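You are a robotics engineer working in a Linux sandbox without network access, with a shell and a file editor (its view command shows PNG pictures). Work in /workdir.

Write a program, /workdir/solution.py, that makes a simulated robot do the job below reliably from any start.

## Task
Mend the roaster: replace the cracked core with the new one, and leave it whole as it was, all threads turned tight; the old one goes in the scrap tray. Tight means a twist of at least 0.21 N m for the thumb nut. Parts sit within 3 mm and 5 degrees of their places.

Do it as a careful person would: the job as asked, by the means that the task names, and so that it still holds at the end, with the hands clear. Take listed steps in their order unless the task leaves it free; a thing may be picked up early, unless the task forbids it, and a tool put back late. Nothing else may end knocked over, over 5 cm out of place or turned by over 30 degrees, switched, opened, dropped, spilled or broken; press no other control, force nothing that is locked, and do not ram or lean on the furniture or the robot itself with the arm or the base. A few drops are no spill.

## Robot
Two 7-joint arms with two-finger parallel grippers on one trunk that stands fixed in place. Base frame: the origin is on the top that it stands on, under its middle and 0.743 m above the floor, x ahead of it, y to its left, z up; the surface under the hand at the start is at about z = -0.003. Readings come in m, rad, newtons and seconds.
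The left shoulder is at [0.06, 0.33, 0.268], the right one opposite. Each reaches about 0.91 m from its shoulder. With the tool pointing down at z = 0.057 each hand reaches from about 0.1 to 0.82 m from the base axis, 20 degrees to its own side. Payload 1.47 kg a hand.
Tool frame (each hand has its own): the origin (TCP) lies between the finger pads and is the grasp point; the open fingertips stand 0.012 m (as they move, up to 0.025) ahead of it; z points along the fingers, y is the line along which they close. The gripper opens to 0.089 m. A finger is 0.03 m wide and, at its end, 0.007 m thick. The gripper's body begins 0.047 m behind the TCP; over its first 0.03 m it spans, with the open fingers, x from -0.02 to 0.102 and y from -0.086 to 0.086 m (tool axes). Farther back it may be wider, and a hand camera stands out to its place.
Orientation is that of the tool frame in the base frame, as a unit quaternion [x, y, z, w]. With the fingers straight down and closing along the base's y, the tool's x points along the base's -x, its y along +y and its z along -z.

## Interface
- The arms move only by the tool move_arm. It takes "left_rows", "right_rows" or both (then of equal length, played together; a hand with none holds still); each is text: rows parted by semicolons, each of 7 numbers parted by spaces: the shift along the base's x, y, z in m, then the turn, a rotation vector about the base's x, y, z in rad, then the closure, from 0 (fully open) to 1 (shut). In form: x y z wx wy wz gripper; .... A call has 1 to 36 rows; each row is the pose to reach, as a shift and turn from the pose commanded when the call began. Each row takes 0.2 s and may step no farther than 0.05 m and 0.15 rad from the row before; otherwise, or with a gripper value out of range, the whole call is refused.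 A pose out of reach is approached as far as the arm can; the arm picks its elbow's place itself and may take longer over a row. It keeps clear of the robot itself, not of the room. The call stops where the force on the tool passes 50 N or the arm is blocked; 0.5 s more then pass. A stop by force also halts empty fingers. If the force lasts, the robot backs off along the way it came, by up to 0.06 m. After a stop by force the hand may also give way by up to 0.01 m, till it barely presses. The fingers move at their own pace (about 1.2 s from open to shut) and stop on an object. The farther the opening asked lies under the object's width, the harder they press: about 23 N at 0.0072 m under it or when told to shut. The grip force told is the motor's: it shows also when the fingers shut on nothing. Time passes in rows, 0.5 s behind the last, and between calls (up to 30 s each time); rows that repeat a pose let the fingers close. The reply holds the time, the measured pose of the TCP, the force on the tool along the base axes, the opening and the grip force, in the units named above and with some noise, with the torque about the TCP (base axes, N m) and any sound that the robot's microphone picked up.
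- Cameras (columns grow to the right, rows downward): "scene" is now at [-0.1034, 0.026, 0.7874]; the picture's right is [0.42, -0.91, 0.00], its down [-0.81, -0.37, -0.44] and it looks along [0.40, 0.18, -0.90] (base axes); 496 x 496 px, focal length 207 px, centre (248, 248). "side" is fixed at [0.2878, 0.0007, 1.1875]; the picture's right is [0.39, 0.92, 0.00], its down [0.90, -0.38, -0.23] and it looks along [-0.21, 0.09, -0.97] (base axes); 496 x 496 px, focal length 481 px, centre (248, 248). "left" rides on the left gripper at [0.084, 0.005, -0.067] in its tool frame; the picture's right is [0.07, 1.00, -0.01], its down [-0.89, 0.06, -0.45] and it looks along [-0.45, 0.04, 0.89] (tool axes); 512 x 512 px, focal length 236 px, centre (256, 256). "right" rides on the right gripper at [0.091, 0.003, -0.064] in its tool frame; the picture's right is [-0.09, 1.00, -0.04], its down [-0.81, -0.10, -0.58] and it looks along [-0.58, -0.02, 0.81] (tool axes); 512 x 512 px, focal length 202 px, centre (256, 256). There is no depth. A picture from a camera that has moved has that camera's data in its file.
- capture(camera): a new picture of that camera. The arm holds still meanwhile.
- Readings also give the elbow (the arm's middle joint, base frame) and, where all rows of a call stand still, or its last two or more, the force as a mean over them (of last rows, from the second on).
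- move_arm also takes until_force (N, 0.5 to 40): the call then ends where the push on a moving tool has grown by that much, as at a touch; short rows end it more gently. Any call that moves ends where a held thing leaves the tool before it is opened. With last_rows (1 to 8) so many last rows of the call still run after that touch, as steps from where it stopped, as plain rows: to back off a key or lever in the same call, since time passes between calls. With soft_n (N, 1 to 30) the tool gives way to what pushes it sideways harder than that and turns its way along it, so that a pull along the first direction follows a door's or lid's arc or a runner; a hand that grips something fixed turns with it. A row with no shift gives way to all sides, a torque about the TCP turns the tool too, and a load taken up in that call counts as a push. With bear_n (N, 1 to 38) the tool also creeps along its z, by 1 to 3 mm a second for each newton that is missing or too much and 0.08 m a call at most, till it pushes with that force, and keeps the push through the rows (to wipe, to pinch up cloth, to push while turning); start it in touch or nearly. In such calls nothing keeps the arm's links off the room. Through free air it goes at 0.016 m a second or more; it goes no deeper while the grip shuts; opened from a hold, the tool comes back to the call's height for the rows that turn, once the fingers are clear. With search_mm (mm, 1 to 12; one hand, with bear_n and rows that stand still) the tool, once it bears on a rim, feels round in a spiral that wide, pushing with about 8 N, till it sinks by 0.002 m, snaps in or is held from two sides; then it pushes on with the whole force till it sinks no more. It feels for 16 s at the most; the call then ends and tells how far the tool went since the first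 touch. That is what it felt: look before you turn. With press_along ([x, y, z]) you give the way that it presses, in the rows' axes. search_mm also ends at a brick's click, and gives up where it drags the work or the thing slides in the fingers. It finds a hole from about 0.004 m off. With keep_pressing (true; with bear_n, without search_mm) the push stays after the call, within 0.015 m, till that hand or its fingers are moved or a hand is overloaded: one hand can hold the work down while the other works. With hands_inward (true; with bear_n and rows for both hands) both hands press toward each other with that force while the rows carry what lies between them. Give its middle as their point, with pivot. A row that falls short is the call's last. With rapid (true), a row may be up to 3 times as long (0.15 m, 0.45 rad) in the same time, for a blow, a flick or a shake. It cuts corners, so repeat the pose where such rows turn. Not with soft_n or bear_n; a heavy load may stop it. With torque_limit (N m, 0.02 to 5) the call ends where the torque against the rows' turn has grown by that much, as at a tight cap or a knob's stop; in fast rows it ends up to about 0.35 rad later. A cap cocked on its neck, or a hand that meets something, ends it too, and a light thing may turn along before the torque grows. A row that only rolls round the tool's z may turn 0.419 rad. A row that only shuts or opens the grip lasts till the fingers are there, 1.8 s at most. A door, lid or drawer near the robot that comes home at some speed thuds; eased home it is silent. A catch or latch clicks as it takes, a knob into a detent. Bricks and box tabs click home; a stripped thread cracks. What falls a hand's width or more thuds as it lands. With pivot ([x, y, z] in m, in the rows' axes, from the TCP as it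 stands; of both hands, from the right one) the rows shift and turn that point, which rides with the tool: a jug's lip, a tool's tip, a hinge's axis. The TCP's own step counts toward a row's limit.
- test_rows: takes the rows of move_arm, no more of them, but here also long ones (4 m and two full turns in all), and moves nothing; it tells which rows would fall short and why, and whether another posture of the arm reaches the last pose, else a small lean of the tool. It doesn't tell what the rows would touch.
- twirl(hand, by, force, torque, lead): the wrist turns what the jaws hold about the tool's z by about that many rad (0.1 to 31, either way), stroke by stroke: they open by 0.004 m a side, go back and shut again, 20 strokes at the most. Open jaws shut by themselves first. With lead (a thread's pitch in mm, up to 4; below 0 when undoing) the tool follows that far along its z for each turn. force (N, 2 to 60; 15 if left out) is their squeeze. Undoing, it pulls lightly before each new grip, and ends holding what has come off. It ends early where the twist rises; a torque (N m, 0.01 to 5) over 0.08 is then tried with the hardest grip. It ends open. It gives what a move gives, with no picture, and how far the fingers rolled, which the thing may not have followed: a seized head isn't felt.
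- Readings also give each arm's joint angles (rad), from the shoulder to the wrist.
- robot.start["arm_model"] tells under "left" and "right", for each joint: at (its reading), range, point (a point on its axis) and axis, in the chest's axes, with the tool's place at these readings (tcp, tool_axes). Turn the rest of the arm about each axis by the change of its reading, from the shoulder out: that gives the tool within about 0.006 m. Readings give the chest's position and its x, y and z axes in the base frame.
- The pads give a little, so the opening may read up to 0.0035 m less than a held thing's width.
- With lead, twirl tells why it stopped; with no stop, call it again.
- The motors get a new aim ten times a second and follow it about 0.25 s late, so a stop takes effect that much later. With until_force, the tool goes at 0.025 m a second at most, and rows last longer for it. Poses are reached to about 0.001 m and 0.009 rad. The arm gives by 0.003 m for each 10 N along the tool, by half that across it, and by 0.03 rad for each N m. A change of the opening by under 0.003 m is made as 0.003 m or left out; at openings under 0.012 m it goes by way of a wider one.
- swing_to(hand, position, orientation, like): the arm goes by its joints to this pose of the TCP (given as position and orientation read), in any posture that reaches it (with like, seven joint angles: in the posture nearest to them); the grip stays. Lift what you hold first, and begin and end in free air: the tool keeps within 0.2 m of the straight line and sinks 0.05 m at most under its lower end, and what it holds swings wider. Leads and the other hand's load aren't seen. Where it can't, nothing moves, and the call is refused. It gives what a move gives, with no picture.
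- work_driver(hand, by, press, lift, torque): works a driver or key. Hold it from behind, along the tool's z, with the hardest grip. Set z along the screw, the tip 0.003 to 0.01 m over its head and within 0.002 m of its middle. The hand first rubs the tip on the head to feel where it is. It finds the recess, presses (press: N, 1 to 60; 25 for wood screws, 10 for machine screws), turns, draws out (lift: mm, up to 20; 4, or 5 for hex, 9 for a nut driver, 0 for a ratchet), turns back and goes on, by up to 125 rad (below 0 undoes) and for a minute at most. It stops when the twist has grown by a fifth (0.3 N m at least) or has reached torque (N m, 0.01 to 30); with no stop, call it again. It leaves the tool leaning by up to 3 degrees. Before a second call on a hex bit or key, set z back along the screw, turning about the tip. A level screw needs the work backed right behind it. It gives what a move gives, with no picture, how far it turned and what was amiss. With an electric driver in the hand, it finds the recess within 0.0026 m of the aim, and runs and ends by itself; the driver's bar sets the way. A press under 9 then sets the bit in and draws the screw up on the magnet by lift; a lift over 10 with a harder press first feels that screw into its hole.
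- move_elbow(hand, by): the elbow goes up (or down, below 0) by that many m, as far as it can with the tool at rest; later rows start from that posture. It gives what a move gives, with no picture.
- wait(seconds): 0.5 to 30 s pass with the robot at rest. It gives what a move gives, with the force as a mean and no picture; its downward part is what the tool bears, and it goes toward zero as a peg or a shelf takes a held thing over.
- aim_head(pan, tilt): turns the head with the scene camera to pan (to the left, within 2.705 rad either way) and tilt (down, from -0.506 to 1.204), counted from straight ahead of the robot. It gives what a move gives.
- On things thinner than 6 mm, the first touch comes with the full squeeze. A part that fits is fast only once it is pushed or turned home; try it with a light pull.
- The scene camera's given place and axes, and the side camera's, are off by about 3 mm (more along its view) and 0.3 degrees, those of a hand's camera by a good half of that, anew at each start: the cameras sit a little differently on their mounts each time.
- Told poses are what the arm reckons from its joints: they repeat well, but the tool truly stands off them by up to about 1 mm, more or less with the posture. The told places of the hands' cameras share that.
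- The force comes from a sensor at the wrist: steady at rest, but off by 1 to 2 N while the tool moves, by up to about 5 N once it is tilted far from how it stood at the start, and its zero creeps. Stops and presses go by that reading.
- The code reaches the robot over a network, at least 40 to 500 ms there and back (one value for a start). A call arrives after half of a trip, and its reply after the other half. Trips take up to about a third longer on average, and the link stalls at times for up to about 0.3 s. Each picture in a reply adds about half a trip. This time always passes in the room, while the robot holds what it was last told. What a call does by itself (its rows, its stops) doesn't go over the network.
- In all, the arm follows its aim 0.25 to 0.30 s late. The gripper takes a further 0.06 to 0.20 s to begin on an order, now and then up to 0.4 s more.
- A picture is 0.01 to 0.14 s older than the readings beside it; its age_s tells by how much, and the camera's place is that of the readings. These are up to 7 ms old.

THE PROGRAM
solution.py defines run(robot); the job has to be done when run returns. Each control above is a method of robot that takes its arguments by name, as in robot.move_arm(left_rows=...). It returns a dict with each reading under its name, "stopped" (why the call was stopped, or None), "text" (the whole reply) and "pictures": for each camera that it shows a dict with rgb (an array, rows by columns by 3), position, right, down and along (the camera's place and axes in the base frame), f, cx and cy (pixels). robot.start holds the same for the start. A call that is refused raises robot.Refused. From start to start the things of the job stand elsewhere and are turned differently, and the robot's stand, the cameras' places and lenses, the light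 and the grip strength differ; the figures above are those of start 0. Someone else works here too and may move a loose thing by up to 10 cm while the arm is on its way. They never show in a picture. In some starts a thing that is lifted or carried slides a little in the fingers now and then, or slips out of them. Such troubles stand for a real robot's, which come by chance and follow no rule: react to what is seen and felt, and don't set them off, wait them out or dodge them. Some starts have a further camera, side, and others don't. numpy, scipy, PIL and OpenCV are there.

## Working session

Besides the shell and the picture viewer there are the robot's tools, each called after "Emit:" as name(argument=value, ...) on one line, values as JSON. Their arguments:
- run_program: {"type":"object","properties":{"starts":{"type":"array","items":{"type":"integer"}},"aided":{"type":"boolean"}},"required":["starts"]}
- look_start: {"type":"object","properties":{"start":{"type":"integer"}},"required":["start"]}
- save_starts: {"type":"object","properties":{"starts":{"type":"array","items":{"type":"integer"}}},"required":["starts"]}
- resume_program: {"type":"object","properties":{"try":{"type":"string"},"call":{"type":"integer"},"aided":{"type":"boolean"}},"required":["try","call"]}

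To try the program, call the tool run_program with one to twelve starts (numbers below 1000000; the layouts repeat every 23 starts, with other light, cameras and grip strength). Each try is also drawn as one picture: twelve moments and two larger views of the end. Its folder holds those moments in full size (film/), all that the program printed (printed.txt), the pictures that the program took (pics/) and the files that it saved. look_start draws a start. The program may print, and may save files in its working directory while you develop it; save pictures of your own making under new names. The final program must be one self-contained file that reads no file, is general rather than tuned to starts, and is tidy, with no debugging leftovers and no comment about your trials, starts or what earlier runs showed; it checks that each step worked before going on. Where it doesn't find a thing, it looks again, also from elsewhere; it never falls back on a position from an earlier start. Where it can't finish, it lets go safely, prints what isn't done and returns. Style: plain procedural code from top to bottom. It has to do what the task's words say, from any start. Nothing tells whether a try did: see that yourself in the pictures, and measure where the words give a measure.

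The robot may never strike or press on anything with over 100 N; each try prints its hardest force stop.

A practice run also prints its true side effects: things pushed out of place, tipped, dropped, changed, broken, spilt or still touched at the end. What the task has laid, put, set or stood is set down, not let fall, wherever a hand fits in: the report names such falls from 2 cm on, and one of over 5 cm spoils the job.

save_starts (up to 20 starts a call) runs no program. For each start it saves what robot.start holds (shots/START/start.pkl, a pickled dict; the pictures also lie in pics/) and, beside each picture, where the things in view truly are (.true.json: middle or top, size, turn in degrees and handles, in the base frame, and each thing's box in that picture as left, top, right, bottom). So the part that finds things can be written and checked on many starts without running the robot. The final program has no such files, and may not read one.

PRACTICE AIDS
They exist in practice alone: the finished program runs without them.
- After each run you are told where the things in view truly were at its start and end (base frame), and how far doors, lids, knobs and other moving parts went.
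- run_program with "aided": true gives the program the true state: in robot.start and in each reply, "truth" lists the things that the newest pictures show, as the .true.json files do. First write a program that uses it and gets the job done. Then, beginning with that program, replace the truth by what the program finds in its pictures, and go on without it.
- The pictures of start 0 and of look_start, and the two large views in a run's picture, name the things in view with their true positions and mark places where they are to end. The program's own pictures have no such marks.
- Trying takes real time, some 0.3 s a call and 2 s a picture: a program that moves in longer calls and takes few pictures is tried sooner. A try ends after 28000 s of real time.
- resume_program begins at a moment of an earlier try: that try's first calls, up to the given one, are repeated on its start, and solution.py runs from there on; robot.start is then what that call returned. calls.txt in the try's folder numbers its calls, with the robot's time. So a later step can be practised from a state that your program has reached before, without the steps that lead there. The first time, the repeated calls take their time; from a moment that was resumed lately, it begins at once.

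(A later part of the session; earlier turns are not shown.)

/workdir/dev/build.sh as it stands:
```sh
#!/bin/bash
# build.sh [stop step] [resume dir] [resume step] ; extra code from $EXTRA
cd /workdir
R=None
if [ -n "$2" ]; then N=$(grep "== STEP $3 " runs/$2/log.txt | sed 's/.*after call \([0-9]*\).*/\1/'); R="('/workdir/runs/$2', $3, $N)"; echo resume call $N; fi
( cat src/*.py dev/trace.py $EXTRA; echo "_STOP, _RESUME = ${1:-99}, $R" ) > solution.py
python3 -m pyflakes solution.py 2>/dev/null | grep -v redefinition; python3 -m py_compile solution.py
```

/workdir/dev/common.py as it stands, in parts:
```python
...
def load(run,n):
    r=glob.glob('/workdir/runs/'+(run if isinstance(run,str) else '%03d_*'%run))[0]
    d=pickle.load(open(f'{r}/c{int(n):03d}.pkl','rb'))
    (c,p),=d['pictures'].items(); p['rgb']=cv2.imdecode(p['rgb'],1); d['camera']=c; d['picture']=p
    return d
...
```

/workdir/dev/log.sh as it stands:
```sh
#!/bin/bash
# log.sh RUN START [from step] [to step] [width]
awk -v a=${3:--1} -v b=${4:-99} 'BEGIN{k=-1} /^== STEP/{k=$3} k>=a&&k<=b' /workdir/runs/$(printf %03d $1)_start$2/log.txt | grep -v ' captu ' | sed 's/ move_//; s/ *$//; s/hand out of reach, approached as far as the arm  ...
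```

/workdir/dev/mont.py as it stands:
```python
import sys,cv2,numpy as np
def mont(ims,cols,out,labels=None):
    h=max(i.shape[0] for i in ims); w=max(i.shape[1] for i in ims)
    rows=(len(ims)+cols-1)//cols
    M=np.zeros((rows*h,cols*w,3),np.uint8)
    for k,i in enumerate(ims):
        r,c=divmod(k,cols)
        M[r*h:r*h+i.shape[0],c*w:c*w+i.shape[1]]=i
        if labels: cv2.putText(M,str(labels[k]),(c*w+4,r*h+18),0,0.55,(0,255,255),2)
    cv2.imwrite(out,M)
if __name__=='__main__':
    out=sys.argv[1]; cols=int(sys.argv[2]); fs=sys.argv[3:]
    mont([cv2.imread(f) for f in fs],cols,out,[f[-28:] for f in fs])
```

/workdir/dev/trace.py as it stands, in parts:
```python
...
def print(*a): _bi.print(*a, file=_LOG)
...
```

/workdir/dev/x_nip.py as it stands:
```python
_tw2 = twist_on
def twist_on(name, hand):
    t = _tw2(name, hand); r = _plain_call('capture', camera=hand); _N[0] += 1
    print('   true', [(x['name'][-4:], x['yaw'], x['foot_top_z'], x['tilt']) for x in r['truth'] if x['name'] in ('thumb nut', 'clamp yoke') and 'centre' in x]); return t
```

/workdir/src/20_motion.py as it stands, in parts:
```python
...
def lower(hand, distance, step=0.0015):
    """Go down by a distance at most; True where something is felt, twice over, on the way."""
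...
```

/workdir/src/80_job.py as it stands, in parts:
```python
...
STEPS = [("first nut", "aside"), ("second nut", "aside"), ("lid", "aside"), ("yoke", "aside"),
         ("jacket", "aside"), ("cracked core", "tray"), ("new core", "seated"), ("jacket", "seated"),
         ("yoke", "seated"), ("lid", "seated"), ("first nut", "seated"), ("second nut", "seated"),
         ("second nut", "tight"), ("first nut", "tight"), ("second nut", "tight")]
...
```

```bash
cd /workdir && dev/log.sh 24 3 12 15 140 | grep -v "^ *fit" | head -190
```

```text
== STEP 12 second nut tight after call 469 t 851.1 scale 1.0320 table -0.0030
  plan left seated room 0.025 lean 0.00 stroke -5.2 [0.161,-0.06,0.175]
#470 858.8 swing l [0.1613,-0.0597,0.263] y1.18 F[0.7,0.7,0.4] Mz0.02 g0.0384/0 q[1.17,-0.25,0.14,2.2,0.04,1.19,2.46] dq0.11
#472 860.5 l [0.16,-0.06,0.2298] y1.18 F[1.,0.7,0.3] Mz0.02 g0.0384/0
#474 862.1 l [0.1601,-0.06,0.2299] y1.18 F[0.8,0.7,0.2] Mz0.02 g0.0384/0
#475 864.4 l [0.1609,-0.06,0.2022] y1.18 F[0.7,0.5,0.3] Mz0.02 g0.0384/0 until=3.0
#476 865.8 l [0.1603,-0.0601,0.2026] y1.18 F[-0.5,1.1,0.7] Mz0.0 g0.0274/28
#477 869.3 l [0.1612,-0.0598,0.2015] y2.22 F[0.,0.6,0.1] Mz-0.02 g0.0274/28 torqu=0.16
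#478 870.7 l [0.1612,-0.0599,0.2015] y2.23 F[0.5,0.5,0.1] Mz0.01 g0.0361/0
#479 874.1 l [0.1606,-0.06,0.2024] y1.18 F[0.6,0.6,0.3] Mz0.02 g0.0361/0
#481 876.3 l [0.1603,-0.06,0.2022] y1.18 F[-0.1,0.8,0.4] Mz0.02 g0.0274/28
#482 879.7 l [0.161,-0.0599,0.2012] y2.23 F[0.2,0.8,0.3] Mz-0.01 g0.0274/28 torqu=0.16
#483 881.1 l [0.161,-0.0599,0.2013] y2.23 F[0.7,0.7,0.2] Mz0.01 g0.0361/0
#484 884.5 l [0.1604,-0.0599,0.2015] y1.18 F[0.5,0.5,0.3] Mz0.01 g0.0361/0
#486 886.4 l [0.1602,-0.0599,0.2015] y1.18 F[0.6,0.6,0.3] Mz0.0 g0.0274/28
#487 887.4 l [0.1602,-0.0599,0.2015] y1.13 F[0.6,0.8,0.3] Mz0.03 g0.0274/28
   twist 0.02
   true [('yoke', -65.0, [0.162, 0.173], 0), (' nut', 90.0, [0.173, 0.189], 0), (' nut', -29.0, [0.175, 0.191], 0)]
#489 888.9 l [0.1601,-0.0599,0.2015] y1.08 F[0.6,0.9,0.2] Mz0.04 g0.0274/28
   twist 0.03
   true [('yoke', -65.0, [0.162, 0.173], 0), (' nut', 87.0, [0.173, 0.189], 0), (' nut', -29.0, [0.175, 0.191], 0)]
#491 890.3 l [0.1601,-0.0599,0.2015] y1.03 F[0.8,0.8,0.3] Mz0.04 g0.0274/28
   twist 0.03
   true [('yoke', -65.0, [0.162, 0.173], 0), (' nut', 84.0, [0.173, 0.189], 0), (' nut', -29.0, [0.175, 0.191], 0)]
#493 891.7 l [0.1601,-0.0599,0.2015] y0.98 F[-2.,1.2,0.8] Mz0.04 g0.0274/28
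   twist 0.03
   true [('yoke', -65.0, [0.162, 0.173], 0), (' nut', 81.0, [0.173, 0.189], 0), (' nut', -29.0, [0.175, 0.191], 0)]
#495 893.1 l [0.16,-0.0598,0.2015] y0.93 F[-1.9,0.9,0.5] Mz0.05 g0.0274/28
   twist 0.04
   true [('yoke', -65.0, [0.162, 0.173], 0), (' nut', 78.0, [0.173, 0.189], 0), (' nut', -29.0, [0.175, 0.191], 0)]
#497 894.6 l [0.16,-0.0598,0.2015] y0.88 F[-2.1,1.2,0.7] Mz0.05 g0.0274/28
   twist 0.04
   true [('yoke', -65.0, [0.162, 0.173], 0), (' nut', 75.0, [0.173, 0.189], 0), (' nut', -29.0, [0.175, 0.191], 0)]
#499 896.4 l [0.1604,-0.0599,0.2015] y0.88 F[-0.1,0.8,0.3] Mz0.02 g0.0365/0
#500 897.4 l [0.1606,-0.0598,0.2014] y1.18 F[0.7,0.6,0.2] Mz0.02 g0.0365/0
#502 899.4 l [0.1603,-0.0597,0.2014] y1.18 F[-0.1,1.,0.6] Mz0.02 g0.0274/28
#503 902.9 l [0.1611,-0.0596,0.2002] y2.62 F[1.1,0.8,0.4] Mz-0.13 g0.0262/28 torqu=0.16 TORQUE
#504 904.1 l [0.1611,-0.0597,0.2002] y2.62 F[0.8,0.5,0.2] Mz0.02 g0.0357/0
#505 907.3 l [0.1604,-0.0594,0.2003] y1.19 F[0.8,0.6,0.1] Mz0.01 g0.0357/0
#507 909.5 l [0.1605,-0.0594,0.2001] y1.18 F[1.2,0.4,0.2] Mz0.01 g0.0274/28
#508 910.5 l [0.1605,-0.0594,0.1999] y1.14 F[1.,0.3,0.4] Mz0.12 g0.027/28
   twist 0.11
   true [('yoke', -65.0, [0.161, 0.175], 1), (' nut', 164.0, [0.172, 0.189], 0), (' nut', -29.0, [0.175, 0.191], 0)]
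#510 912.7 l [0.1605,-0.0594,0.1996] y1.09 F[1.1,-0.8,-2.] Mz0.09 g0.027/28
   twist 0.08
   true [('yoke', -65.0, [0.161, 0.175], 1), (' nut', 163.0, [0.172, 0.189], 0), (' nut', -29.0, [0.175, 0.191], 0)]
#512 914.3 l [0.1606,-0.0593,0.1996] y1.04 F[0.9,-0.2,-2.9] Mz0.18 g0.027/28
   twist 0.17
   true [('yoke', -65.0, [0.161, 0.175], 1), (' nut', 162.0, [0.172, 0.189], 0), (' nut', -29.0, [0.175, 0.191], 0)]
#514 915.7 l [0.1606,-0.0593,0.1996] y0.99 F[0.7,-0.3,-3.1] Mz0.2 g0.0262/28
   twist 0.19
   true [('yoke', -65.0, [0.161, 0.175], 1), (' nut', 160.0, [0.172, 0.189], 0), (' nut', -29.0, [0.175, 0.191], 0)]
#516 917.1 l [0.1606,-0.0593,0.1996] y0.94 F[0.6,0.2,-2.9] Mz0.26 g0.0262/27
   twist 0.25
   true [('yoke', -65.0, [0.161, 0.175], 1), (' nut', 158.0, [0.172, 0.189], 0), (' nut', -29.0, [0.175, 0.191], 0)]
#518 918.6 l [0.1606,-0.0592,0.1996] y0.90 F[0.5,0.4,-2.7] Mz0.24 g0.0262/28
   twist 0.23
   true [('yoke', -65.0, [0.161, 0.175], 1), (' nut', 156.0, [0.172, 0.189], 0), (' nut', -29.0, [0.175, 0.191], 0)]
#520 920.0 l [0.1606,-0.0592,0.1996] y0.84 F[0.5,0.,-3.] Mz0.26 g0.0262/28
   twist 0.25
   true [('yoke', -65.0, [0.161, 0.175], 1), (' nut', 153.0, [0.172, 0.189], 0), (' nut', -29.0, [0.175, 0.191], 0)]
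#522 921.5 l [0.1606,-0.0592,0.1995] y0.79 F[0.5,0.5,-2.8] Mz0.28 g0.0262/28
   twist 0.27
   true [('yoke', -65.0, [0.161, 0.175], 1), (' nut', 151.0, [0.172, 0.189], 0), (' nut', -29.0, [0.175, 0.191], 0)]
#524 922.9 l [0.1606,-0.0592,0.1995] y0.74 F[0.5,0.,-3.] Mz0.3 g0.0262/28
   twist 0.29
   true [('yoke', -65.0, [0.161, 0.175], 1), (' nut', 149.0, [0.172, 0.189], 0), (' nut', -29.0, [0.175, 0.191], 0)]
#526 924.3 l [0.1606,-0.0592,0.1995] y0.69 F[0.3,0.7,-2.4] Mz0.26 g0.0262/28
   twist 0.25
   true [('yoke', -65.0, [0.161, 0.175], 1), (' nut', 147.0, [0.172, 0.189], 0), (' nut', -29.0, [0.175, 0.191], 0)]
#528 925.8 l [0.1606,-0.0591,0.1995] y0.64 F[0.6,0.2,-3.] Mz0.27 g0.027/27
   twist 0.26
   true [('yoke', -65.0, [0.161, 0.175], 1), (' nut', 144.0, [0.172, 0.189], 0), (' nut', -29.0, [0.175, 0.191], 0)]
#530 927.3 l [0.1607,-0.0591,0.1995] y0.60 F[0.3,1.1,-2.1] Mz0.27 g0.027/28
   twist 0.26
   true [('yoke', -65.0, [0.161, 0.175], 1), (' nut', 142.0, [0.172, 0.189], 0), (' nut', -29.0, [0.175, 0.191], 0)]
#532 928.9 l [0.1607,-0.0591,0.1995] y0.54 F[1.,-0.6,-3.4] Mz0.3 g0.027/28
   twist 0.29
   true [('yoke', -65.0, [0.161, 0.175], 1), (' nut', 139.0, [0.172, 0.189], 0), (' nut', -29.0, [0.175, 0.191], 0)]
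#534 930.3 l [0.1607,-0.0591,0.1995] y0.50 F[3.4,-0.8,-3.6] Mz0.3 g0.027/28
   twist 0.29
   true [('yoke', -65.0, [0.161, 0.175], 1), (' nut', 137.0, [0.172, 0.189], 0), (' nut', -29.0, [0.175, 0.191], 0)]
#536 931.7 l [0.1607,-0.0591,0.1995] y0.45 F[1.4,-0.1,-3.2] Mz0.36 g0.027/28
   twist 0.35
   true [('yoke', -65.0, [0.161, 0.175], 1), (' nut', 134.0, [0.172, 0.189], 0), (' nut', -29.0, [0.175, 0.191], 0)]
#538 933.1 l [0.1605,-0.0592,0.1994] y0.40 F[1.4,-0.2,-3.1] Mz0.34 g0.027/28
   twist 0.33
   true [('yoke', -65.0, [0.161, 0.175], 1), (' nut', 132.0, [0.172, 0.189], 0), (' nut', -29.0, [0.175, 0.191], 0)]
#540 934.5 l [0.1606,-0.0591,0.1994] y0.34 F[1.1,0.3,-2.9] Mz0.31 g0.027/28
   twist 0.30
   true [('yoke', -65.0, [0.161, 0.175], 1), (' nut', 131.0, [0.172, 0.189], 0), (' nut', -29.0, [0.175, 0.191], 0)]
#542 936.0 l [0.1606,-0.0591,0.1993] y0.29 F[0.5,0.3,-2.8] Mz0.3 g0.0274/29
   twist 0.29
   true [('yoke', -65.0, [0.161, 0.175], 1), (' nut', 129.0, [0.172, 0.189], 0), (' nut', -29.0, [0.175, 0.191], 0)]
#544 937.4 l [0.1607,-0.0591,0.1993] y0.25 F[1.1,0.1,-2.9] Mz0.28 g0.0274/28
   twist 0.27
   true [('yoke', -65.0, [0.161, 0.175], 1), (' nut', 128.0, [0.172, 0.189], 0), (' nut', -29.0, [0.175, 0.191], 0)]
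#546 938.8 l [0.1603,-0.0591,0.1993] y0.19 F[2.6,-0.5,-3.4] Mz0.26 g0.0274/28
   twist 0.25
   true [('yoke', -65.0, [0.161, 0.175], 1), (' nut', 127.0, [0.172, 0.189], 0), (' nut', -29.0, [0.175, 0.191], 0)]
#548 940.2 l [0.16,-0.0592,0.1993] y0.14 F[0.3,0.4,-2.7] Mz0.27 g0.0274/28
   twist 0.26
   true [('yoke', -65.0, [0.161, 0.175], 1), (' nut', 126.0, [0.172, 0.189], 0), (' nut', -29.0, [0.175, 0.191], 0)]
#550 941.7 l [0.1597,-0.0591,0.1997] y0.09 F[0.3,0.,-3.1] Mz0.23 g0.0274/28
   twist 0.22
   true [('yoke', -65.0, [0.161, 0.175], 1), (' nut', 126.0, [0.172, 0.189], 0), (' nut', -29.0, [0.175, 0.191], 0)]
#552 943.2 l [0.1596,-0.059,0.1997] y0.04 F[-0.4,0.2,-3.1] Mz0.21 g0.0274/28
   twist 0.20
   true [('yoke', -65.0, [0.161, 0.175], 1), (' nut', 125.0, [0.172, 0.189], 0), (' nut', -29.0, [0.175, 0.191], 0)]
#554 945.8 l [0.1601,-0.0595,0.2005] y0.03 F[0.6,0.6,-0.7] Mz0.01 g0.038/0
#555 947.4 l [0.1602,-0.059,0.2654] y0.03 F[0.8,0.6,0.2] Mz0.02 g0.038/0
== STEP 13 first nut tight after call 556 t 947.4 scale 1.0320 table -0.0030
  plan left seated room 0.024 lean 0.00 stroke -5.2 [0.225,-0.196,0.174]
#557 951.0 swing l [0.2247,-0.1954,0.2622] y1.57 F[0.8,0.6,0.] Mz0.01 g0.038/0 q[1.42,0.26,-0.18,1.62,0.05,1.27,2.81] dq0.05
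#559 952.6 l [0.2252,-0.1956,0.2311] y1.57 F[1.1,0.3,0.2] Mz0.02 g0.038/0
#561 954.3 l [0.225,-0.1955,0.2307] y1.57 F[0.8,0.5,0.1] Mz0.02 g0.038/0
#562 956.5 l [0.2254,-0.1958,0.2031] y1.57 F[0.8,0.3,0.5] Mz0.02 g0.038/0 until=3.0
#563 958.0 l [0.225,-0.1956,0.2029] y1.57 F[0.4,0.7,0.5] Mz0.03 g0.0274/29
#564 963.0 l [0.2254,-0.1952,0.2019] y2.62 F[0.5,-0.3,0.2] Mz-0.01 g0.0274/28 torqu=0.16
#565 965.0 l [0.2256,-0.1953,0.2021] y2.62 F[0.8,0.3,-0.3] Mz0.02 g0.0361/0
#566 968.5 l [0.225,-0.1959,0.2025] y1.57 F[0.9,0.4,0.2] Mz0.01 g0.0361/0
#568 970.6 l [0.2249,-0.1956,0.2026] y1.57 F[0.1,0.6,0.5] Mz0.0 g0.0274/28
#569 973.5 l [0.2256,-0.1955,0.2028] y-0.62 F[1.9,-2.8,0.4] Mz-0.1 g0.0262/28 torqu=0.16 TORQUE
#570 974.8 l [0.2246,-0.1942,0.2025] y-0.62 F[1.1,-0.5,-0.] Mz0.02 g0.0357/0
#571 976.8 l [0.2238,-0.1943,0.2019] y1.57 F[0.7,0.5,0.2] Mz0.01 g0.0357/0
#573 978.7 l [0.2249,-0.1943,0.2021] y1.57 F[2.4,0.1,0.2] Mz0.01 g0.027/28
#574 979.7 l [0.2249,-0.194,0.202] y1.52 F[3.4,0.5,0.2] Mz0.08 g0.027/28
   twist 0.07
   true [('yoke', -65.0, [0.161, 0.174], 0), (' nut', 125.0, [0.172, 0.189], 0), (' nut', -81.0, [0.174, 0.19], 0)]
#576 981.2 l [0.225,-0.1941,0.202] y1.47 F[3.2,3.1,1.2] Mz0.11 g0.027/28
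   twist 0.10
   true [('yoke', -65.0, [0.161, 0.174], 0), (' nut', 125.0, [0.172, 0.189], 0), (' nut', -84.0, [0.174, 0.19], 0)]
#578 982.7 l [0.225,-0.1941,0.202] y1.42 F[3.4,3.,1.] Mz0.08 g0.027/27
   twist 0.07
   true [('yoke', -65.0, [0.161, 0.174], 0), (' nut', 125.0, [0.172, 0.189], 0), (' nut', -86.0, [0.174, 0.19], 0)]
#580 984.2 l [0.225,-0.1941,0.202] y1.38 F[3.6,2.9,0.9] Mz0.09 g0.027/28
   twist 0.08
   true [('yoke', -65.0, [0.161, 0.174], 0), (' nut', 125.0, [0.172, 0.189], 0), (' nut', -89.0, [0.174, 0.19], 0)]
#582 985.6 l [0.2251,-0.1941,0.202] y1.33 F[3.4,2.9,0.9] Mz0.07 g0.027/27
   twist 0.06
   true [('yoke', -65.0, [0.161, 0.174], 0), (' nut', 125.0, [0.172, 0.189], 0), (' nut', -92.0, [0.174, 0.19], 0)]
#584 987.1 l [0.2251,-0.1942,0.202] y1.27 F[3.2,2.7,1.1] Mz0.09 g0.027/28
   twist 0.08
   true [('yoke', -65.0, [0.161, 0.174], 0), (' nut', 125.0, [0.172, 0.189], 0), (' nut', -95.0, [0.174, 0.19], 0)]
#586 988.9 l [0.224,-0.1951,0.202] y1.27 F[1.7,1.1,0.3] Mz0.02 g0.0357/0
#587 989.9 l [0.2241,-0.1946,0.2024] y1.56 F[0.8,0.3,0.1] Mz0.01 g0.0357/0
#589 992.0 l [0.2249,-0.1946,0.2024] y1.56 F[2.1,0.,0.1] Mz0.03 g0.0274/29
#590 993.5 l [0.2236,-0.1958,0.2023] y0.79 F[1.6,-2.6,0.1] Mz-0.07 g0.027/28 torqu=0.16 TORQUE
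#591 995.1 l [0.2247,-0.1949,0.2021] y0.80 F[1.2,-0.7,-0.1] Mz0.01 g0.0361/0
#592 996.3 l [0.2264,-0.1944,0.2018] y1.58 F[0.8,0.4,0.1] Mz0.01 g0.0361/0
#594 998.2 l [0.2248,-0.1943,0.2022] y1.58 F[-0.9,0.8,0.5] Mz-0.01 g0.0274/28
#595 999.2 l [0.2249,-0.1944,0.2022] y1.53 F[-2.4,1.2,0.7] Mz0.11 g0.0274/28
   twist 0.10
   true [('yoke', -65.0, [0.161, 0.174], 0), (' nut', 125.0, [0.172, 0.189], 0), (' nut', -150.0, [0.173, 0.19], 0)]
#597 1000.6 l [0.2249,-0.1944,0.2022] y1.48 F[-2.2,0.9,0.7] Mz0.09 g0.0274/28
   twist 0.08
   true [('yoke', -65.0, [0.161, 0.174], 0), (' nut', 125.0, [0.172, 0.189], 0), (' nut', -153.0, [0.173, 0.19], 0)]
#599 1002.1 l [0.2249,-0.1944,0.2021] y1.43 F[-2.1,0.6,0.6] Mz0.13 g0.0274/28
   twist 0.12
   true [('yoke', -65.0, [0.161, 0.174], 0), (' nut', 125.0, [0.172, 0.189], 0), (' nut', -156.0, [0.173, 0.19], 0)]
#601 1003.5 l [0.2249,-0.1944,0.2021] y1.38 F[-1.3,0.6,0.3] Mz0.1 g0.0274/28
   twist 0.09
   true [('yoke', -65.0, [0.161, 0.174], 0), (' nut', 125.0, [0.172, 0.189], 0), (' nut', -158.0, [0.173, 0.19], 0)]
#603 1005.0 l [0.2249,-0.1944,0.2021] y1.33 F[-2.2,0.9,0.2] Mz0.11 g0.0274/28
   twist 0.10
   true [('yoke', -65.0, [0.161, 0.174], 0), (' nut', 125.0, [0.172, 0.189], 0), (' nut', -161.0, [0.173, 0.19], 0)]
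#605 1006.5 l [0.225,-0.1945,0.2021] y1.28 F[-2.2,0.6,0.2] Mz0.09 g0.0274/28
   twist 0.08
   true [('yoke', -65.0, [0.161, 0.174], 0), (' nut', 125.0, [0.172, 0.189], 0), (' nut', -163.0, [0.173, 0.19], 0)]
#607 1007.9 l [0.225,-0.1945,0.202] y1.23 F[-2.3,0.6,0.4] Mz0.09 g0.0274/28
   twist 0.08
   true [('yoke', -65.0, [0.161, 0.174], 0), (' nut', 125.0, [0.172, 0.189], 0), (' nut', -166.0, [0.173, 0.19], 0)]
#609 1009.3 l [0.225,-0.1945,0.202] y1.18 F[-2.4,0.6,0.3] Mz0.1 g0.0274/28
   twist 0.09
   true [('yoke', -65.0, [0.161, 0.174], 0), (' nut', 125.0, [0.172, 0.189], 0), (' nut', -169.0, [0.173, 0.19], 0)]
#611 1010.8 l [0.2251,-0.1946,0.202] y1.13 F[-1.9,0.8,0.4] Mz0.1 g0.0274/28
   twist 0.09
   true [('yoke', -65.0, [0.161, 0.174], 0), (' nut', 125.0, [0.172, 0.189], 0), (' nut', -171.0, [0.173, 0.19], 0)]
#613 1012.2 l [0.2251,-0.1946,0.202] y1.08 F[-1.8,0.9,0.4] Mz0.11 g0.0274/28
   twist 0.10
   true [('yoke', -65.0, [0.161, 0.174], 0), (' nut', 125.0, [0.172, 0.189], 0), (' nut', -174.0, [0.173, 0.19], 0)]
#615 1013.7 l [0.2251,-0.1945,0.2018] y1.03 F[-1.9,0.8,0.2] Mz0.11 g0.0274/28
   twist 0.10
   true [('yoke', -65.0, [0.161, 0.174], 0), (' nut', 125.0, [0.172, 0.189], 0), (' nut', -175.0, [0.173, 0.19], 0)]
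#617 1015.1 l [0.2251,-0.1945,0.2017] y0.98 F[-2.1,0.4,0.] Mz0.08 g0.0274/28
   twist 0.07
   true [('yoke', -65.0, [0.161, 0.174], 0), (' nut', 125.0, [0.172, 0.189], 0), (' nut', -175.0, [0.173, 0.19], 0)]
#619 1016.6 l [0.2253,-0.1945,0.2014] y0.93 F[-2.,0.7,0.1] Mz0.08 g0.027/28
   twist 0.07
   true [('yoke', -65.0, [0.161, 0.174], 0), (' nut', 125.0, [0.172, 0.189], 0), (' nut', -176.0, [0.173, 0.19], 0)]
```

```bash
cd /workdir && cat > dev/nip.sh <<'E'
#!/bin/bash
# compact nip log
dev/log.sh $1 $2 ${3:-12} 15 140 | python3 -c "
import sys,re
out=''
for l in sys.stdin:
    l=l.rstrip()
    if l.startswith('==') or 'Setback' in l or 'done' in l.lower(): out+='\n'+l[:90]+'\n'
    elif 'twist' in l: out+=' '+l.split()[1][1:] if l.split()[1][0]=='0' else ' '+l.split()[1]
    elif l.strip().startswith('true'): out+='('+','.join(re.findall(r\"nut', (-?\d+)\",l))+')'
    elif 'torqu' in l: out+='\n run z'+l.split(']')[0].split(',')[-1]+' '+re.search(r'Mz\S+',l).group(0)+(' T' if 'TORQUE' in l else '')+' |'
    elif re.search(r'g0.03\d*/0',l): out+=' /' if not out.endswith('/') else ''
print(out)"
E
chmod +x dev/nip.sh; dev/nip.sh 24 3 13; tail -22 runs/024_start3/log.txt | cut -c1-150; cat runs/024_start3/printed.txt | tail -3 | cut -c1-200; ls runs/024_start3 | grep -v "^c[0-9]"
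```

```text
== STEP 13 first nut tight after call 556 t 947.4 scale 1.0320 table -0.0030
 /
 run z0.2019 Mz-0.01 | /
 run z0.2028 Mz-0.1 T | / .07(125,-81) .10(125,-84) .07(125,-86) .08(125,-89) .06(125,-92) .08(125,-95) /
 run z0.2023 Mz-0.07 T | / .10(125,-150) .08(125,-153) .12(125,-156) .09(125,-158) .10(125,-161) .08(125,-163) .08(125,-166) .09(125,-169) .09(125,-171) .10(125,-174) .10(125,-175) .07(125,-175) .07(125,-176) .10(125,-178) .09(125,180) .12(125,177) .11(125,175) .10(125,172) .16(125,169) .10(125,167) .14(125,164) .12(125,161) .13(125,158) /
 run z0.2018 Mz-0.13 T | / .13(125,150) .10(125,149) .09(125,148) .05(125,148) .02(125,148) .11(125,147) .14(125,145) .15(125,142) .17(125,139) .15(125,137) .16(125,134) .18(125,131) .16(125,128) .17(125,125) .14(125,123) .16(125,120) .18(125,117) .19(125,114) .09(125,112) .08(125,109) .10(125,106) .10(125,103) .15(125,100) /
 run z0.2017 Mz-0.09 T | / .09(125,95) .06(125,95) .13(125,94) .11(125,91) .13(125,88) .11(125,86) .12(125,83) .13(125,80) .16(125,78) .11(125,75) .00(125,72) .10(125,69) .22(125,67) .15(125,64) .18(125,61) .14(125,59) .16(125,56) .18(125,53) .19(125,50) .20(125,48) .18(125,45) .23(125,43) .23(125,40) /
 run z0.2015 Mz-0.19 T | / .15(125,39) .15(125,38) .21(125,37) .23(125,34) .25(125,31) .27(125,28) .31(125,26) .32(125,23) .32(125,21) .33(126,18) .32(126,15) .32(126,12) .32(126,10) .38(126,7) .23(126,4) .22(126,1) .27(126,-1) .27(126,-4) .29(126,-7) .29(126,-10) .29(126,-12) .25(126,-15) .21(126,-18) /
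== STEP 14 second nut tight after call 808 t 1170.8 scale 1.0320 table -0.0030
 / .16(126,-18) .13(126,-18) .03(126,-18) -0.00(126,-18) .15(126,-18) .19(126,-18) .34(125,-18) .30(125,-18) .30(125,-18) .27(125,-18) .17(125,-18) .17(125,-18) .08(126,-18) .08(126,-18) .05(126,-18) .13(126,-18) .28(126,-18) .39(126,-18) /
== LOST jacket [0.193,-0.127,0.028] [([0.194, -0.127, 0.111], 0)]

== CRASH Traceback (most recent call last):

    print('Not done', work(_RESUME[1]))

  File "solution.py", line 2104, in work
    if not persist(inspect, faults):
           ~~~~~~~^^^^^^^^^^^^^^^^^
  File "solution.py", line 2047, in persist
    if attempt(*arguments):
       ~~~~~~~^^^^^^^^^^^^
  File "solution.py", line 2077, in inspect
    if name not in THINGS or not sits_right(name, views)]
                                 ~~~~~~~~~~^^^^^^^^^^^^^
  File "solution.py", line 1802, in sits_right
    miss = pose_of(name)[0] - seat_of(name)
                              ~~~~~~~^^^^^^
  File "solution.py", line 859, in seat_of
    return on_part(support, np.subtract(PARTS[name][1], PARTS[support][1]))
  File "solution.py", line 838, in on_part
    place, axes = pose_of(name)
                  ~~~~~~~^^^^^^
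  File "solution.py", line 829, in pose_of
    thing = THINGS[name]
            ~~~~~~^^^^^^
KeyError: 'jacket'

calls.txt
film
film.png
log.txt
pics
printed.txt
solution.py
step10.pkl
step11.pkl
step12.pkl
step13.pkl
step14.pkl
```

```bash
cd /workdir && cat dev/nutz.py; cat dev/common.py; python3 - <<'E'
import pickle,glob
for f in ['runs/019_start3/c005.pkl']+sorted(glob.glob('runs/024_start3/c8*.pkl'))[-2:]:
    try: r=pickle.load(open(f,'rb'))
    except Exception as e: print(e); continue
    r=r['reply'] if 'reply' in r else r
    print(f,type(r), list(r)[:5] if isinstance(r,dict) else len(r))
E
ls runs/019_start3 | head -5
```

```text
# nutz.py RUN START from to : true nut heights and yoke pose at each capture
import sys,pickle,glob,numpy as np
r='/workdir/runs/%03d_start%s'%(int(sys.argv[1]),sys.argv[2]); a,b=int(sys.argv[3]),int(sys.argv[4])
for f in sorted(glob.glob(r+'/c*.pkl'),key=lambda f:int(f.split('/c')[-1][:-4])):
    n=int(f.split('/c')[-1][:-4])
    if a<=n<=b:
        d=pickle.load(open(f,'rb')); s=str(n)
        for t in d.get('truth',[]):
            if 'centre' not in t: continue
            if t['name']=='thumb nut' and t['foot_top_z'][0]>0.1: s+=f" nut {t['foot_top_z']} y{t['yaw']} t{t['tilt']}"
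            if t['name']=='clamp yoke': s+=f" yoke {t['foot_top_z']} t{t['tilt']}"
            if t['name']=='roaster base': s+=f" base {t['centre'][:2]} y{t['yaw']}"
        s+=' model '+str([round(float(v['place'][2]),4) for k,v in d['THINGS'].items() if 'nut' in k and v['where']=='seated'])
        print(s)
import sys,glob,pickle,json,time
sys.path.insert(0,'/workdir/dev')
from mont import mont
for f in sorted(glob.glob('/workdir/src/*.py')): exec(compile(open(f).read(),f,'exec'))
np.set_printoptions(precision=4,suppress=True,linewidth=200)
def fake(d):
    STATE.update(table=-0.005,dice=np.random.default_rng(0))
    for h in SIDE:
        ARMS[h]=dict(shoulder=np.array([.06,.33*SIDE[h],.268]),joints=np.array(d[h+'_joint angles']),gap=d[h+'_finger_gap'],load=np.zeros((0,4)),eye=np.array([.087,0,-.066]),range=np.array([[-3.054, -2.024, -3.054, -0.052, -3.054, -1.658, -3.054],[3.054, 2.059, 3.054, 3.159, 3.054, 3.106, 3.054]]))
def poly(im,view,P,col=(0,255,0),k=1,closed=True,th=1):
    uv=project(view,np.array(P)); 
    cv2.polylines(im,[np.round(((uv+.5)*k-.5)*16).astype(np.int32)],closed,col,th,cv2.LINE_AA,4)
def load(run,n):
    r=glob.glob('/workdir/runs/'+(run if isinstance(run,str) else '%03d_*'%run))[0]
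    d=pickle.load(open(f'{r}/c{int(n):03d}.pkl','rb'))
    (c,p),=d['pictures'].items(); p['rgb']=cv2.imdecode(p['rgb'],1); d['camera']=c; d['picture']=p
    return d
def truth(n):
    T={}
    for m in (n%23,n%23+23):
      for f in sorted(glob.glob(f'/workdir/shots/{m}/pics/*.true.json')):
        for t in json.load(open(f))['things']:
            if 'centre' in t or t['name'] not in T: T[t['name']]=t
    z0=T['roaster base']['foot_top_z'][0]; T['z0']=z0; T['s']=(T['roaster lid']['foot_top_z'][1]-z0)/.22; T['c']=at_height(T['roaster jacket']['centre'],z0); T['yaw']=np.radians(T['roaster base']['yaw'])
    return T
def shot(n): return pickle.load(open(f'/workdir/shots/{n}/start.pkl','rb'))
def boot(n):
    class R: start=shot(n)
    begin(R); return R.start
def oldview(run,n):
    """view from an early run (no saved arm state)"""
    r=glob.glob('/workdir/runs/'+(run if isinstance(run,str) else '%03d_*'%run))[0]
    st=int(r.split('start')[-1]); d=load(run,n); h=d['camera']; p=d['picture']; S=shot(st); p0=S['pictures'][h]
    A=lambda p:np.array([p[k] for k in('right','down','along')]).T
    t0=Rotation.from_quat(S[h+'_orientation']).as_matrix(); tool=Rotation.from_matrix(A(p)@A(p0).T@t0).as_matrix(); eye=(p0['position']-np.array(S[h+'_position']))@t0
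    gap=.0887; q=np.array(S[h+'_joint angles'])
    import re
    for l in open((glob.glob(r+'/log.txt')+[r+'/printed.txt'])[0]):
        m=re.match(r'#(\d+) \S+ \S+ '+h+r'.* g([\d.]+)/',l)
        if m and int(m[1])<n:
            gap=float(m[2]); mq=re.search(r' q\[(.*?)\]',l)
            if mq: q=np.array(eval('['+mq[1]+']'))
    ARMS[h].update(tool=tool,position=p['position']-tool@eye,gap=gap); ARMS[h]['joints']=solve_joints(h,q,ARMS[h]['position'],tool,30)[0][0]
    v=as_view(h,p); v['truth']=d['truth']; return v
def whole(T,names=None):
    STATE['scale']=T['s']; STATE['table']=T['z0']; ax=about(UP*T['yaw'])
    for n in names or list(PARTS)[:-1]: set_pose(n,T['c']+T['s']*ax@PARTS[n][1],ax,'seated')
def draw(v,names=None,k=2,crop=None,col=(0,255,0),im=None):
    if im is None:
        im=np.clip(v['smooth'],0,255).astype(np.uint8)[...,::-1].copy()
        m=np.isnan(v['tones'][...,0]).astype(np.uint8); im[(m-cv2.erode(m,np.ones((3,3))))>0]=(255,0,255)
        im=cv2.resize(im,None,fx=k,fy=k,interpolation=cv2.INTER_CUBIC)
    P=[project(v,outline(n,v)[:,:3]) for n in (list(THINGS) if names is None else names)]
    P=(np.vstack(P)+.5)*k-.5 if P else np.zeros((0,2))
    for p in P: cv2.circle(im,tuple(np.round(p*16).astype(int).tolist()),20,col,-1,cv2.LINE_AA,4)
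    if crop and len(P):
        c=np.clip((P.min(0)+P.max(0))/2,crop/2,im.shape[0]-crop/2).astype(int); im=im[c[1]-crop//2:c[1]+crop//2,c[0]-crop//2:c[0]+crop//2]
    return im
TN={'base':'roaster base','cracked core':'cracked core','new core':'new core','jacket':'roaster jacket','yoke':'clamp yoke','lid':'roaster lid'}
def from_truth(tr,T):
    THINGS.clear(); nuts=['first nut','second nut']
    for t in tr:
        n=[k for k in TN if TN[k]==t['name']] or ([nuts.pop(0)] if t['name']=='thumb nut' else [])
        if n and 'centre' in t:
            p=at_height(t['centre'],t['foot_top_z'][0]) if n[0]!='base' else T['c']
            set_pose(n[0],p,about(UP*np.radians(t['yaw'])),'seated')
def residuals(name,v):
    K=kind_of(name); out=[]; E,W=K['edges'],K['walls']
    for e,w in [([e],[]) for e in E]+[([np.zeros((0,6))],[w]) for w in W]:
        K['edges'],K['walls']=e,w
        try: R=outline(name,v)
        except Exception: R=[]
        K['edges'],K['walls']=E,W
        if len(R)<3: out.append((np.nan,np.nan)); continue
        u=project(v,R[:,:3]); n=project(v,R[:,:3]+1e-3*R[:,3:])-u; n=n[:,::-1]*[1,-1]/np.linalg.norm(n,axis=1,keepdims=True)
        n*=np.sign(((u-u.mean(0))*n).sum(1))[:,None] if w else -1
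        o,f=nearest_edges(v,u,n,3); mm=((R[:,:3]-v['position'])@v['axes'][:,2])/v['f']*1000
        out.append((np.median((o*mm)[f]) if f.any() else np.nan,f.mean()))
    return np.array(out)
def revive(run,start,n,step=None):
    """restore the program's state at capture n of a run; gives the view"""
    r='%03d_start%d'%(run,start); boot(start if start<46 else start%23)
    ss=[int(l.split()[2]) for l in open(f'/workdir/runs/{r}/log.txt') if l.startswith('== STEP') and int(l.split('after call ')[1].split()[0])<=n]
    if ss or step is not None:
        d=pickle.load(open(f'/workdir/runs/{r}/step%02d.pkl'%(ss[-1] if step is None else step),'rb'))
        for k in d: globals()[k].update(d[k])
    if step is not None: return
    d=load(r,n); THINGS.clear(); THINGS.update(d['THINGS']); ARMS.update(d['ARMS']); SHAPES.update(d['SHAPES']); STATE.update(scale=d['scale'],table=d['table'])
    v=as_view(d['camera'],d['picture']); v['truth']=d.get('truth'); return v
[Errno 2] No such file or directory: 'runs/019_start3/c005.pkl'
runs/024_start3/c856.pkl <class 'dict'> ['stopped', 'taken', 'truth', 'pictures', 'ARMS']
runs/024_start3/c858.pkl <class 'dict'> ['stopped', 'taken', 'truth', 'pictures', 'ARMS']
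c002.pkl
c007.pkl
c009.pkl
c010.pkl
c013.pkl
```

```bash
cd /workdir && python3 dev/nutz.py 19 3 1 125 | cut -c1-150 | head -50; grep -i -h "crack\b\|cracks\|sound\|click" runs/024_start3/log.txt | head; sed -n 1,60p dev/trace.py | cut -c1-220 | head -50
```

```text
2 base [0.187, -0.129] y-65.0 yoke [0.162, 0.173] t0 nut [0.173, 0.189] y-65.0 t0 nut [0.173, 0.189] y-65.0 t0 model []
7 base [0.187, -0.129] y-65.0 yoke [0.162, 0.173] t0 nut [0.173, 0.189] y-65.0 t0 nut [0.173, 0.189] y-65.0 t0 model [0.171, 0.171]
9 base [0.187, -0.129] y-65.0 yoke [0.162, 0.173] t0 nut [0.173, 0.189] y-65.0 t0 nut [0.173, 0.189] y-65.0 t0 model [0.171, 0.171]
10 base [0.187, -0.129] y-65.0 yoke [0.162, 0.173] t0 nut [0.173, 0.189] y-65.0 t0 nut [0.173, 0.189] y-65.0 t0 model [0.173, 0.173]
13 base [0.187, -0.129] y-65.0 yoke [0.162, 0.173] t0 nut [0.173, 0.189] y-65.0 t0 nut [0.173, 0.189] y-65.0 t0 model [0.173, 0.173]
15 base [0.187, -0.129] y-65.0 yoke [0.162, 0.173] t0 nut [0.173, 0.189] y-65.0 t0 nut [0.173, 0.189] y-65.0 t0 model [0.1731, 0.1731]
22 base [0.187, -0.129] y-65.0 yoke [0.161, 0.173] t0 nut [0.173, 0.189] y-65.0 t0 nut [0.173, 0.19] y-124.0 t0 model [0.1738, 0.1729]
27 base [0.187, -0.129] y-65.0 yoke [0.161, 0.173] t0 nut [0.173, 0.189] y-65.0 t0 nut [0.174, 0.19] y177.0 t0 model [0.1748, 0.1729]
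32 base [0.187, -0.129] y-65.0 yoke [0.161, 0.173] t0 nut [0.173, 0.189] y-65.0 t0 nut [0.175, 0.191] y117.0 t0 model [0.1756, 0.1729]
37 base [0.187, -0.129] y-65.0 yoke [0.161, 0.173] t0 nut [0.173, 0.189] y-65.0 t0 nut [0.176, 0.192] y58.0 t0 model [0.1766, 0.1729]
42 base [0.187, -0.129] y-65.0 yoke [0.161, 0.173] t0 nut [0.173, 0.189] y-65.0 t0 nut [0.177, 0.193] y-2.0 t0 model [0.1773, 0.1729]
47 base [0.187, -0.129] y-65.0 yoke [0.161, 0.173] t0 nut [0.173, 0.189] y-65.0 t0 nut [0.178, 0.194] y-62.0 t0 model [0.1784, 0.1729]
54 base [0.187, -0.129] y-65.0 yoke [0.161, 0.173] t0 nut [0.173, 0.189] y-65.0 t0 nut [0.178, 0.195] y-122.0 t0 model [0.1791, 0.1729]
61 base [0.187, -0.129] y-65.0 yoke [0.161, 0.173] t0 nut [0.173, 0.189] y-65.0 t0 nut [0.179, 0.196] y178.0 t0 model [0.1801, 0.1729]
68 base [0.187, -0.129] y-64.0 yoke [0.161, 0.173] t0 nut [0.173, 0.189] y-64.0 t0 model [0.1729]
75 base [0.187, -0.129] y-64.0 yoke [0.161, 0.173] t0 nut [0.173, 0.189] y-64.0 t0 model [0.1729]
78 base [0.187, -0.129] y-64.0 yoke [0.161, 0.173] t0 nut [0.173, 0.189] y-64.0 t0 model [0.1729]
80 base [0.187, -0.129] y-64.0 yoke [0.161, 0.173] t0 nut [0.173, 0.189] y-64.0 t0 model [0.1736]
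87 base [0.187, -0.129] y-65.0 yoke [0.162, 0.173] t0 nut [0.173, 0.19] y-124.0 t0 model [0.1747]
92 base [0.187, -0.129] y-64.0 yoke [0.162, 0.173] t0 nut [0.174, 0.19] y176.0 t0 model [0.1752]
97 base [0.187, -0.129] y-65.0 yoke [0.162, 0.173] t0 nut [0.175, 0.191] y116.0 t0 model [0.1762]
102 base [0.187, -0.129] y-65.0 yoke [0.162, 0.173] t0 nut [0.176, 0.192] y56.0 t0 model [0.1771]
107 base [0.187, -0.129] y-65.0 yoke [0.162, 0.173] t0 nut [0.177, 0.193] y-4.0 t0 model [0.1777]
112 base [0.187, -0.129] y-65.0 yoke [0.162, 0.173] t0 nut [0.178, 0.194] y-64.0 t0 model [0.1786]
117 base [0.187, -0.129] y-65.0 yoke [0.162, 0.173] t0 nut [0.178, 0.195] y-124.0 t0 model [0.1791]
124 base [0.187, -0.129] y-65.0 yoke [0.162, 0.173] t0 nut [0.179, 0.196] y176.0 t0 model [0.1801]


# ---- development tracing
import pickle as _pk, time as _tm, builtins as _bi, traceback as _tb
_LOG = open('log.txt', 'w', buffering=1)
def print(*a): _bi.print(*a, file=_LOG)
_N = [0, _tm.process_time(), 0]
def _fmt(v, p=4): return np.array2string(np.array(v), precision=p, suppress_small=True, max_line_width=300, separator=',').replace(' ', '')
_plain_call = call
def _state(): return dict(STATE={k: v for k, v in STATE.items() if k != 'robot'}, ARMS=ARMS, THINGS=THINGS, SHAPES=SHAPES)
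def call(control, **a):
    cpu = _tm.process_time() - _N[1]
    try: r = _plain_call(control, **a)
    except Setback as e:
        print('#  REFUSED', e); raise
    finally: _N[1] = _tm.process_time()
    _N[0] += 1; _N[2] = r.get('t') or _N[2]
    h = a.get('hand') or a.get('camera') or ('left' if 'left_rows' in a else 'right')
    ex = {k: v for k, v in r.items() if not k.startswith(('left_', 'right_', 'chest', 'head ', 'left joints', 'right joints', 'stopped', 'stops so', 'hardest')) and k not in ('text', 'pictures', 'truth', 't', 'taken')}
    op = {k: v for k, v in a.items() if k not in ('hand', 'camera', 'left_rows', 'right_rows', 'position', 'orientation', 'like')}
    s = f"#{_N[0]} {_N[2]} {control[:5]} {h[0]}" + (f" cpu{cpu:.1f}" if cpu > 2 else '')
    if h in ARMS and control != 'capture':
        A = ARMS[h]
        s += f" {_fmt(A['position'])} y{bearing(A['tool'][:,0]):.2f} F{_fmt(A['force'],1)} Mz{A['moment'][2]} g{A['gap']}/{A['squeeze']:.0f}"
        if 'like' in a: s += f" q{_fmt(A['joints'],2)} dq{np.abs(A['joints']-a['like']).max():.2f}"
    if 'truth' in r: STATE['truth'] = r['truth']
    if h in ARMS and control != 'capture':
        if _YAW[0]: s += ' NUT' + str([(t['yaw'], t['foot_top_z'][0]) for t in STATE.get('truth', []) if t['name'] == 'thumb nut' and 'centre' in t and apart(t['centre'], A['position']) < 0.04])
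        for n in parts_that_are(h): s += ' ' + _err(n).replace(' tilt ', 't')
    st = r['stopped'] or ''
    print(s, ' '.join(f'{k[:5]}={v}' for k, v in op.items()), 'TOUCH' if 'as much as' in st else 'TORQUE' if 'torque grew' in st else st, ex or '')
    if r.get('pictures'):
        d = {k: v for k, v in r.items() if k != 'text'}
        d['pictures'] = {c: {k: (cv2.imencode('.png', v)[1] if k == 'rgb' else v) for k, v in p.items()} for c, p in r['pictures'].items()}
        d.update(ARMS=ARMS, THINGS=THINGS, SHAPES=SHAPES, scale=STATE['scale'], table=STATE['table'])
        _pk.dump(d, open('c%03d.pkl' % _N[0], 'wb'))
        if 'truth' in r: STATE['truth'] = r['truth']
    return r
_TN = {'base': 'roaster base', 'jacket': 'roaster jacket', 'yoke': 'clamp yoke', 'lid': 'roaster lid', 'first nut': 'thumb nut', 'second nut': 'thumb nut'}
def _err(name):
    ts = [t for t in STATE.get('truth', []) if t['name'] == _TN.get(name, name) and 'centre' in t]
    if not ts or name not in THINGS: return ''
    p = pose_of(name)[0]; t = min(ts, key=lambda t: apart(t['centre'], p))
    if name == 'base': return f"true {t['centre'][:2]} {t['yaw']} z{(p[2]-t['foot_top_z'][0])*1000:.1f}"
    return f"err{_fmt((p - at_height(t['centre'], t['foot_top_z'][0])) * 1000, 1)} tilt {t['tilt']}/{np.degrees(np.arccos(min(1,pose_of(name)[1][2,2]))):.1f}"
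_plain_fit, _plain_find, _deep = fit, find, [0]
def fit(names, views, *a, **k):
    p = pose_of(names[0])[0]; sh = _plain_fit(names, views, *a, **k)
    if not _deep[0]: print(f"   fit {names[0]}{'+' * (len(names) > 1)} {THINGS[names[0]]['where']} {sh:.2f} d{_fmt((pose_of(names[0])[0] - p) * 1000, 1)}", _err(names[0]))
    return sh
```

```bash
cd /workdir && python3 dev/nutz.py 24 3 600 860 | awk '{print $1, $13,$14,$15,$18,$19,$20, $7,$8}' | awk '{k=$2 $3 $5 $6 $8 $9; if (k!=p) print; p=k}' | head -20
cat dev/x_nip.py > dev/x_bare.py; cat >> dev/x_bare.py <<'E'
STEPS[4:6] = [("first nut", "seated"), ("first nut", "tight")]
E
EXTRA=dev/x_bare.py dev/build.sh 6 019_start3 4
```

```text
643 y125.0 t0 nut y158.0 t0 model [0.161, 0.173]
648 y125.0 t0 nut y151.0 t0 model [0.161, 0.173]
698 y125.0 t0 nut y100.0 t0 model [0.161, 0.173]
703 y125.0 t0 nut y96.0 t0 model [0.161, 0.173]
753 y125.0 t0 nut y40.0 t0 model [0.161, 0.173]
758 y125.0 t0 nut y39.0 t0 model [0.161, 0.173]
808 y126.0 t0 nut y-18.0 t0 model [0.161, 0.173]
resume call 203
```

Emit:
resume_program(try="019_start3", call=203, aided=true)

```text
start 3: the program ran to its end; ended at 558 s after 114 calls; force stops 0; side effects: none; picture: runs/025_start3/film.png
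truly, at the start (base frame, m): roaster base middle [0.187, -0.129, 0.091], turned -65.0 degrees; new core middle [0.052, 0.123, 0.061], turned -75.0 degrees; roaster jacket middle [0.193, -0.127, 0.111], turned -65.0 degrees; clamp yoke middle [0.193, -0.127, 0.167], turned -65.0 degrees; roaster lid middle [0.193, -0.127, 0.205], turned -65.0 degrees; thumb nut middle [0.16, -0.059, 0.181], turned -65.0 degrees; thumb nut middle [0.225, -0.194, 0.181], turned -65.0 degrees; scrap tray top [0.157, -0.508, 0.001], turned -80.0 degrees; leaflet middle [0.451, -0.252, 0.122], turned -97.0 degrees; scrap tray middle [0.157, -0.508, 0.011], turned -80.0 degrees
truly, at the end (base frame, m): roaster base middle [0.188, -0.13, 0.091], turned -65.0 degrees; new core middle [0.052, 0.123, 0.061], turned -75.0 degrees; roaster jacket middle [0.193, -0.127, 0.111], turned -65.0 degrees; clamp yoke middle [0.185, 0.065, 0.003], turned -135.0 degrees; roaster lid middle [0.296, 0.179, 0.016], turned -105.0 degrees; thumb nut middle [-0.004, -0.155, 0.005], turned 44.0 degrees; thumb nut middle [0.225, -0.195, 0.181], turned -19.0 degrees; cracked core middle [0.193, -0.127, 0.091], turned -65.0 degrees; scrap tray top [0.157, -0.508, 0.001], turned -80.0 degrees; leaflet middle [0.451, -0.252, 0.122], turned -97.0 degrees; scrap tray middle [0.157, -0.508, 0.011], turned -80.0 degrees
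```

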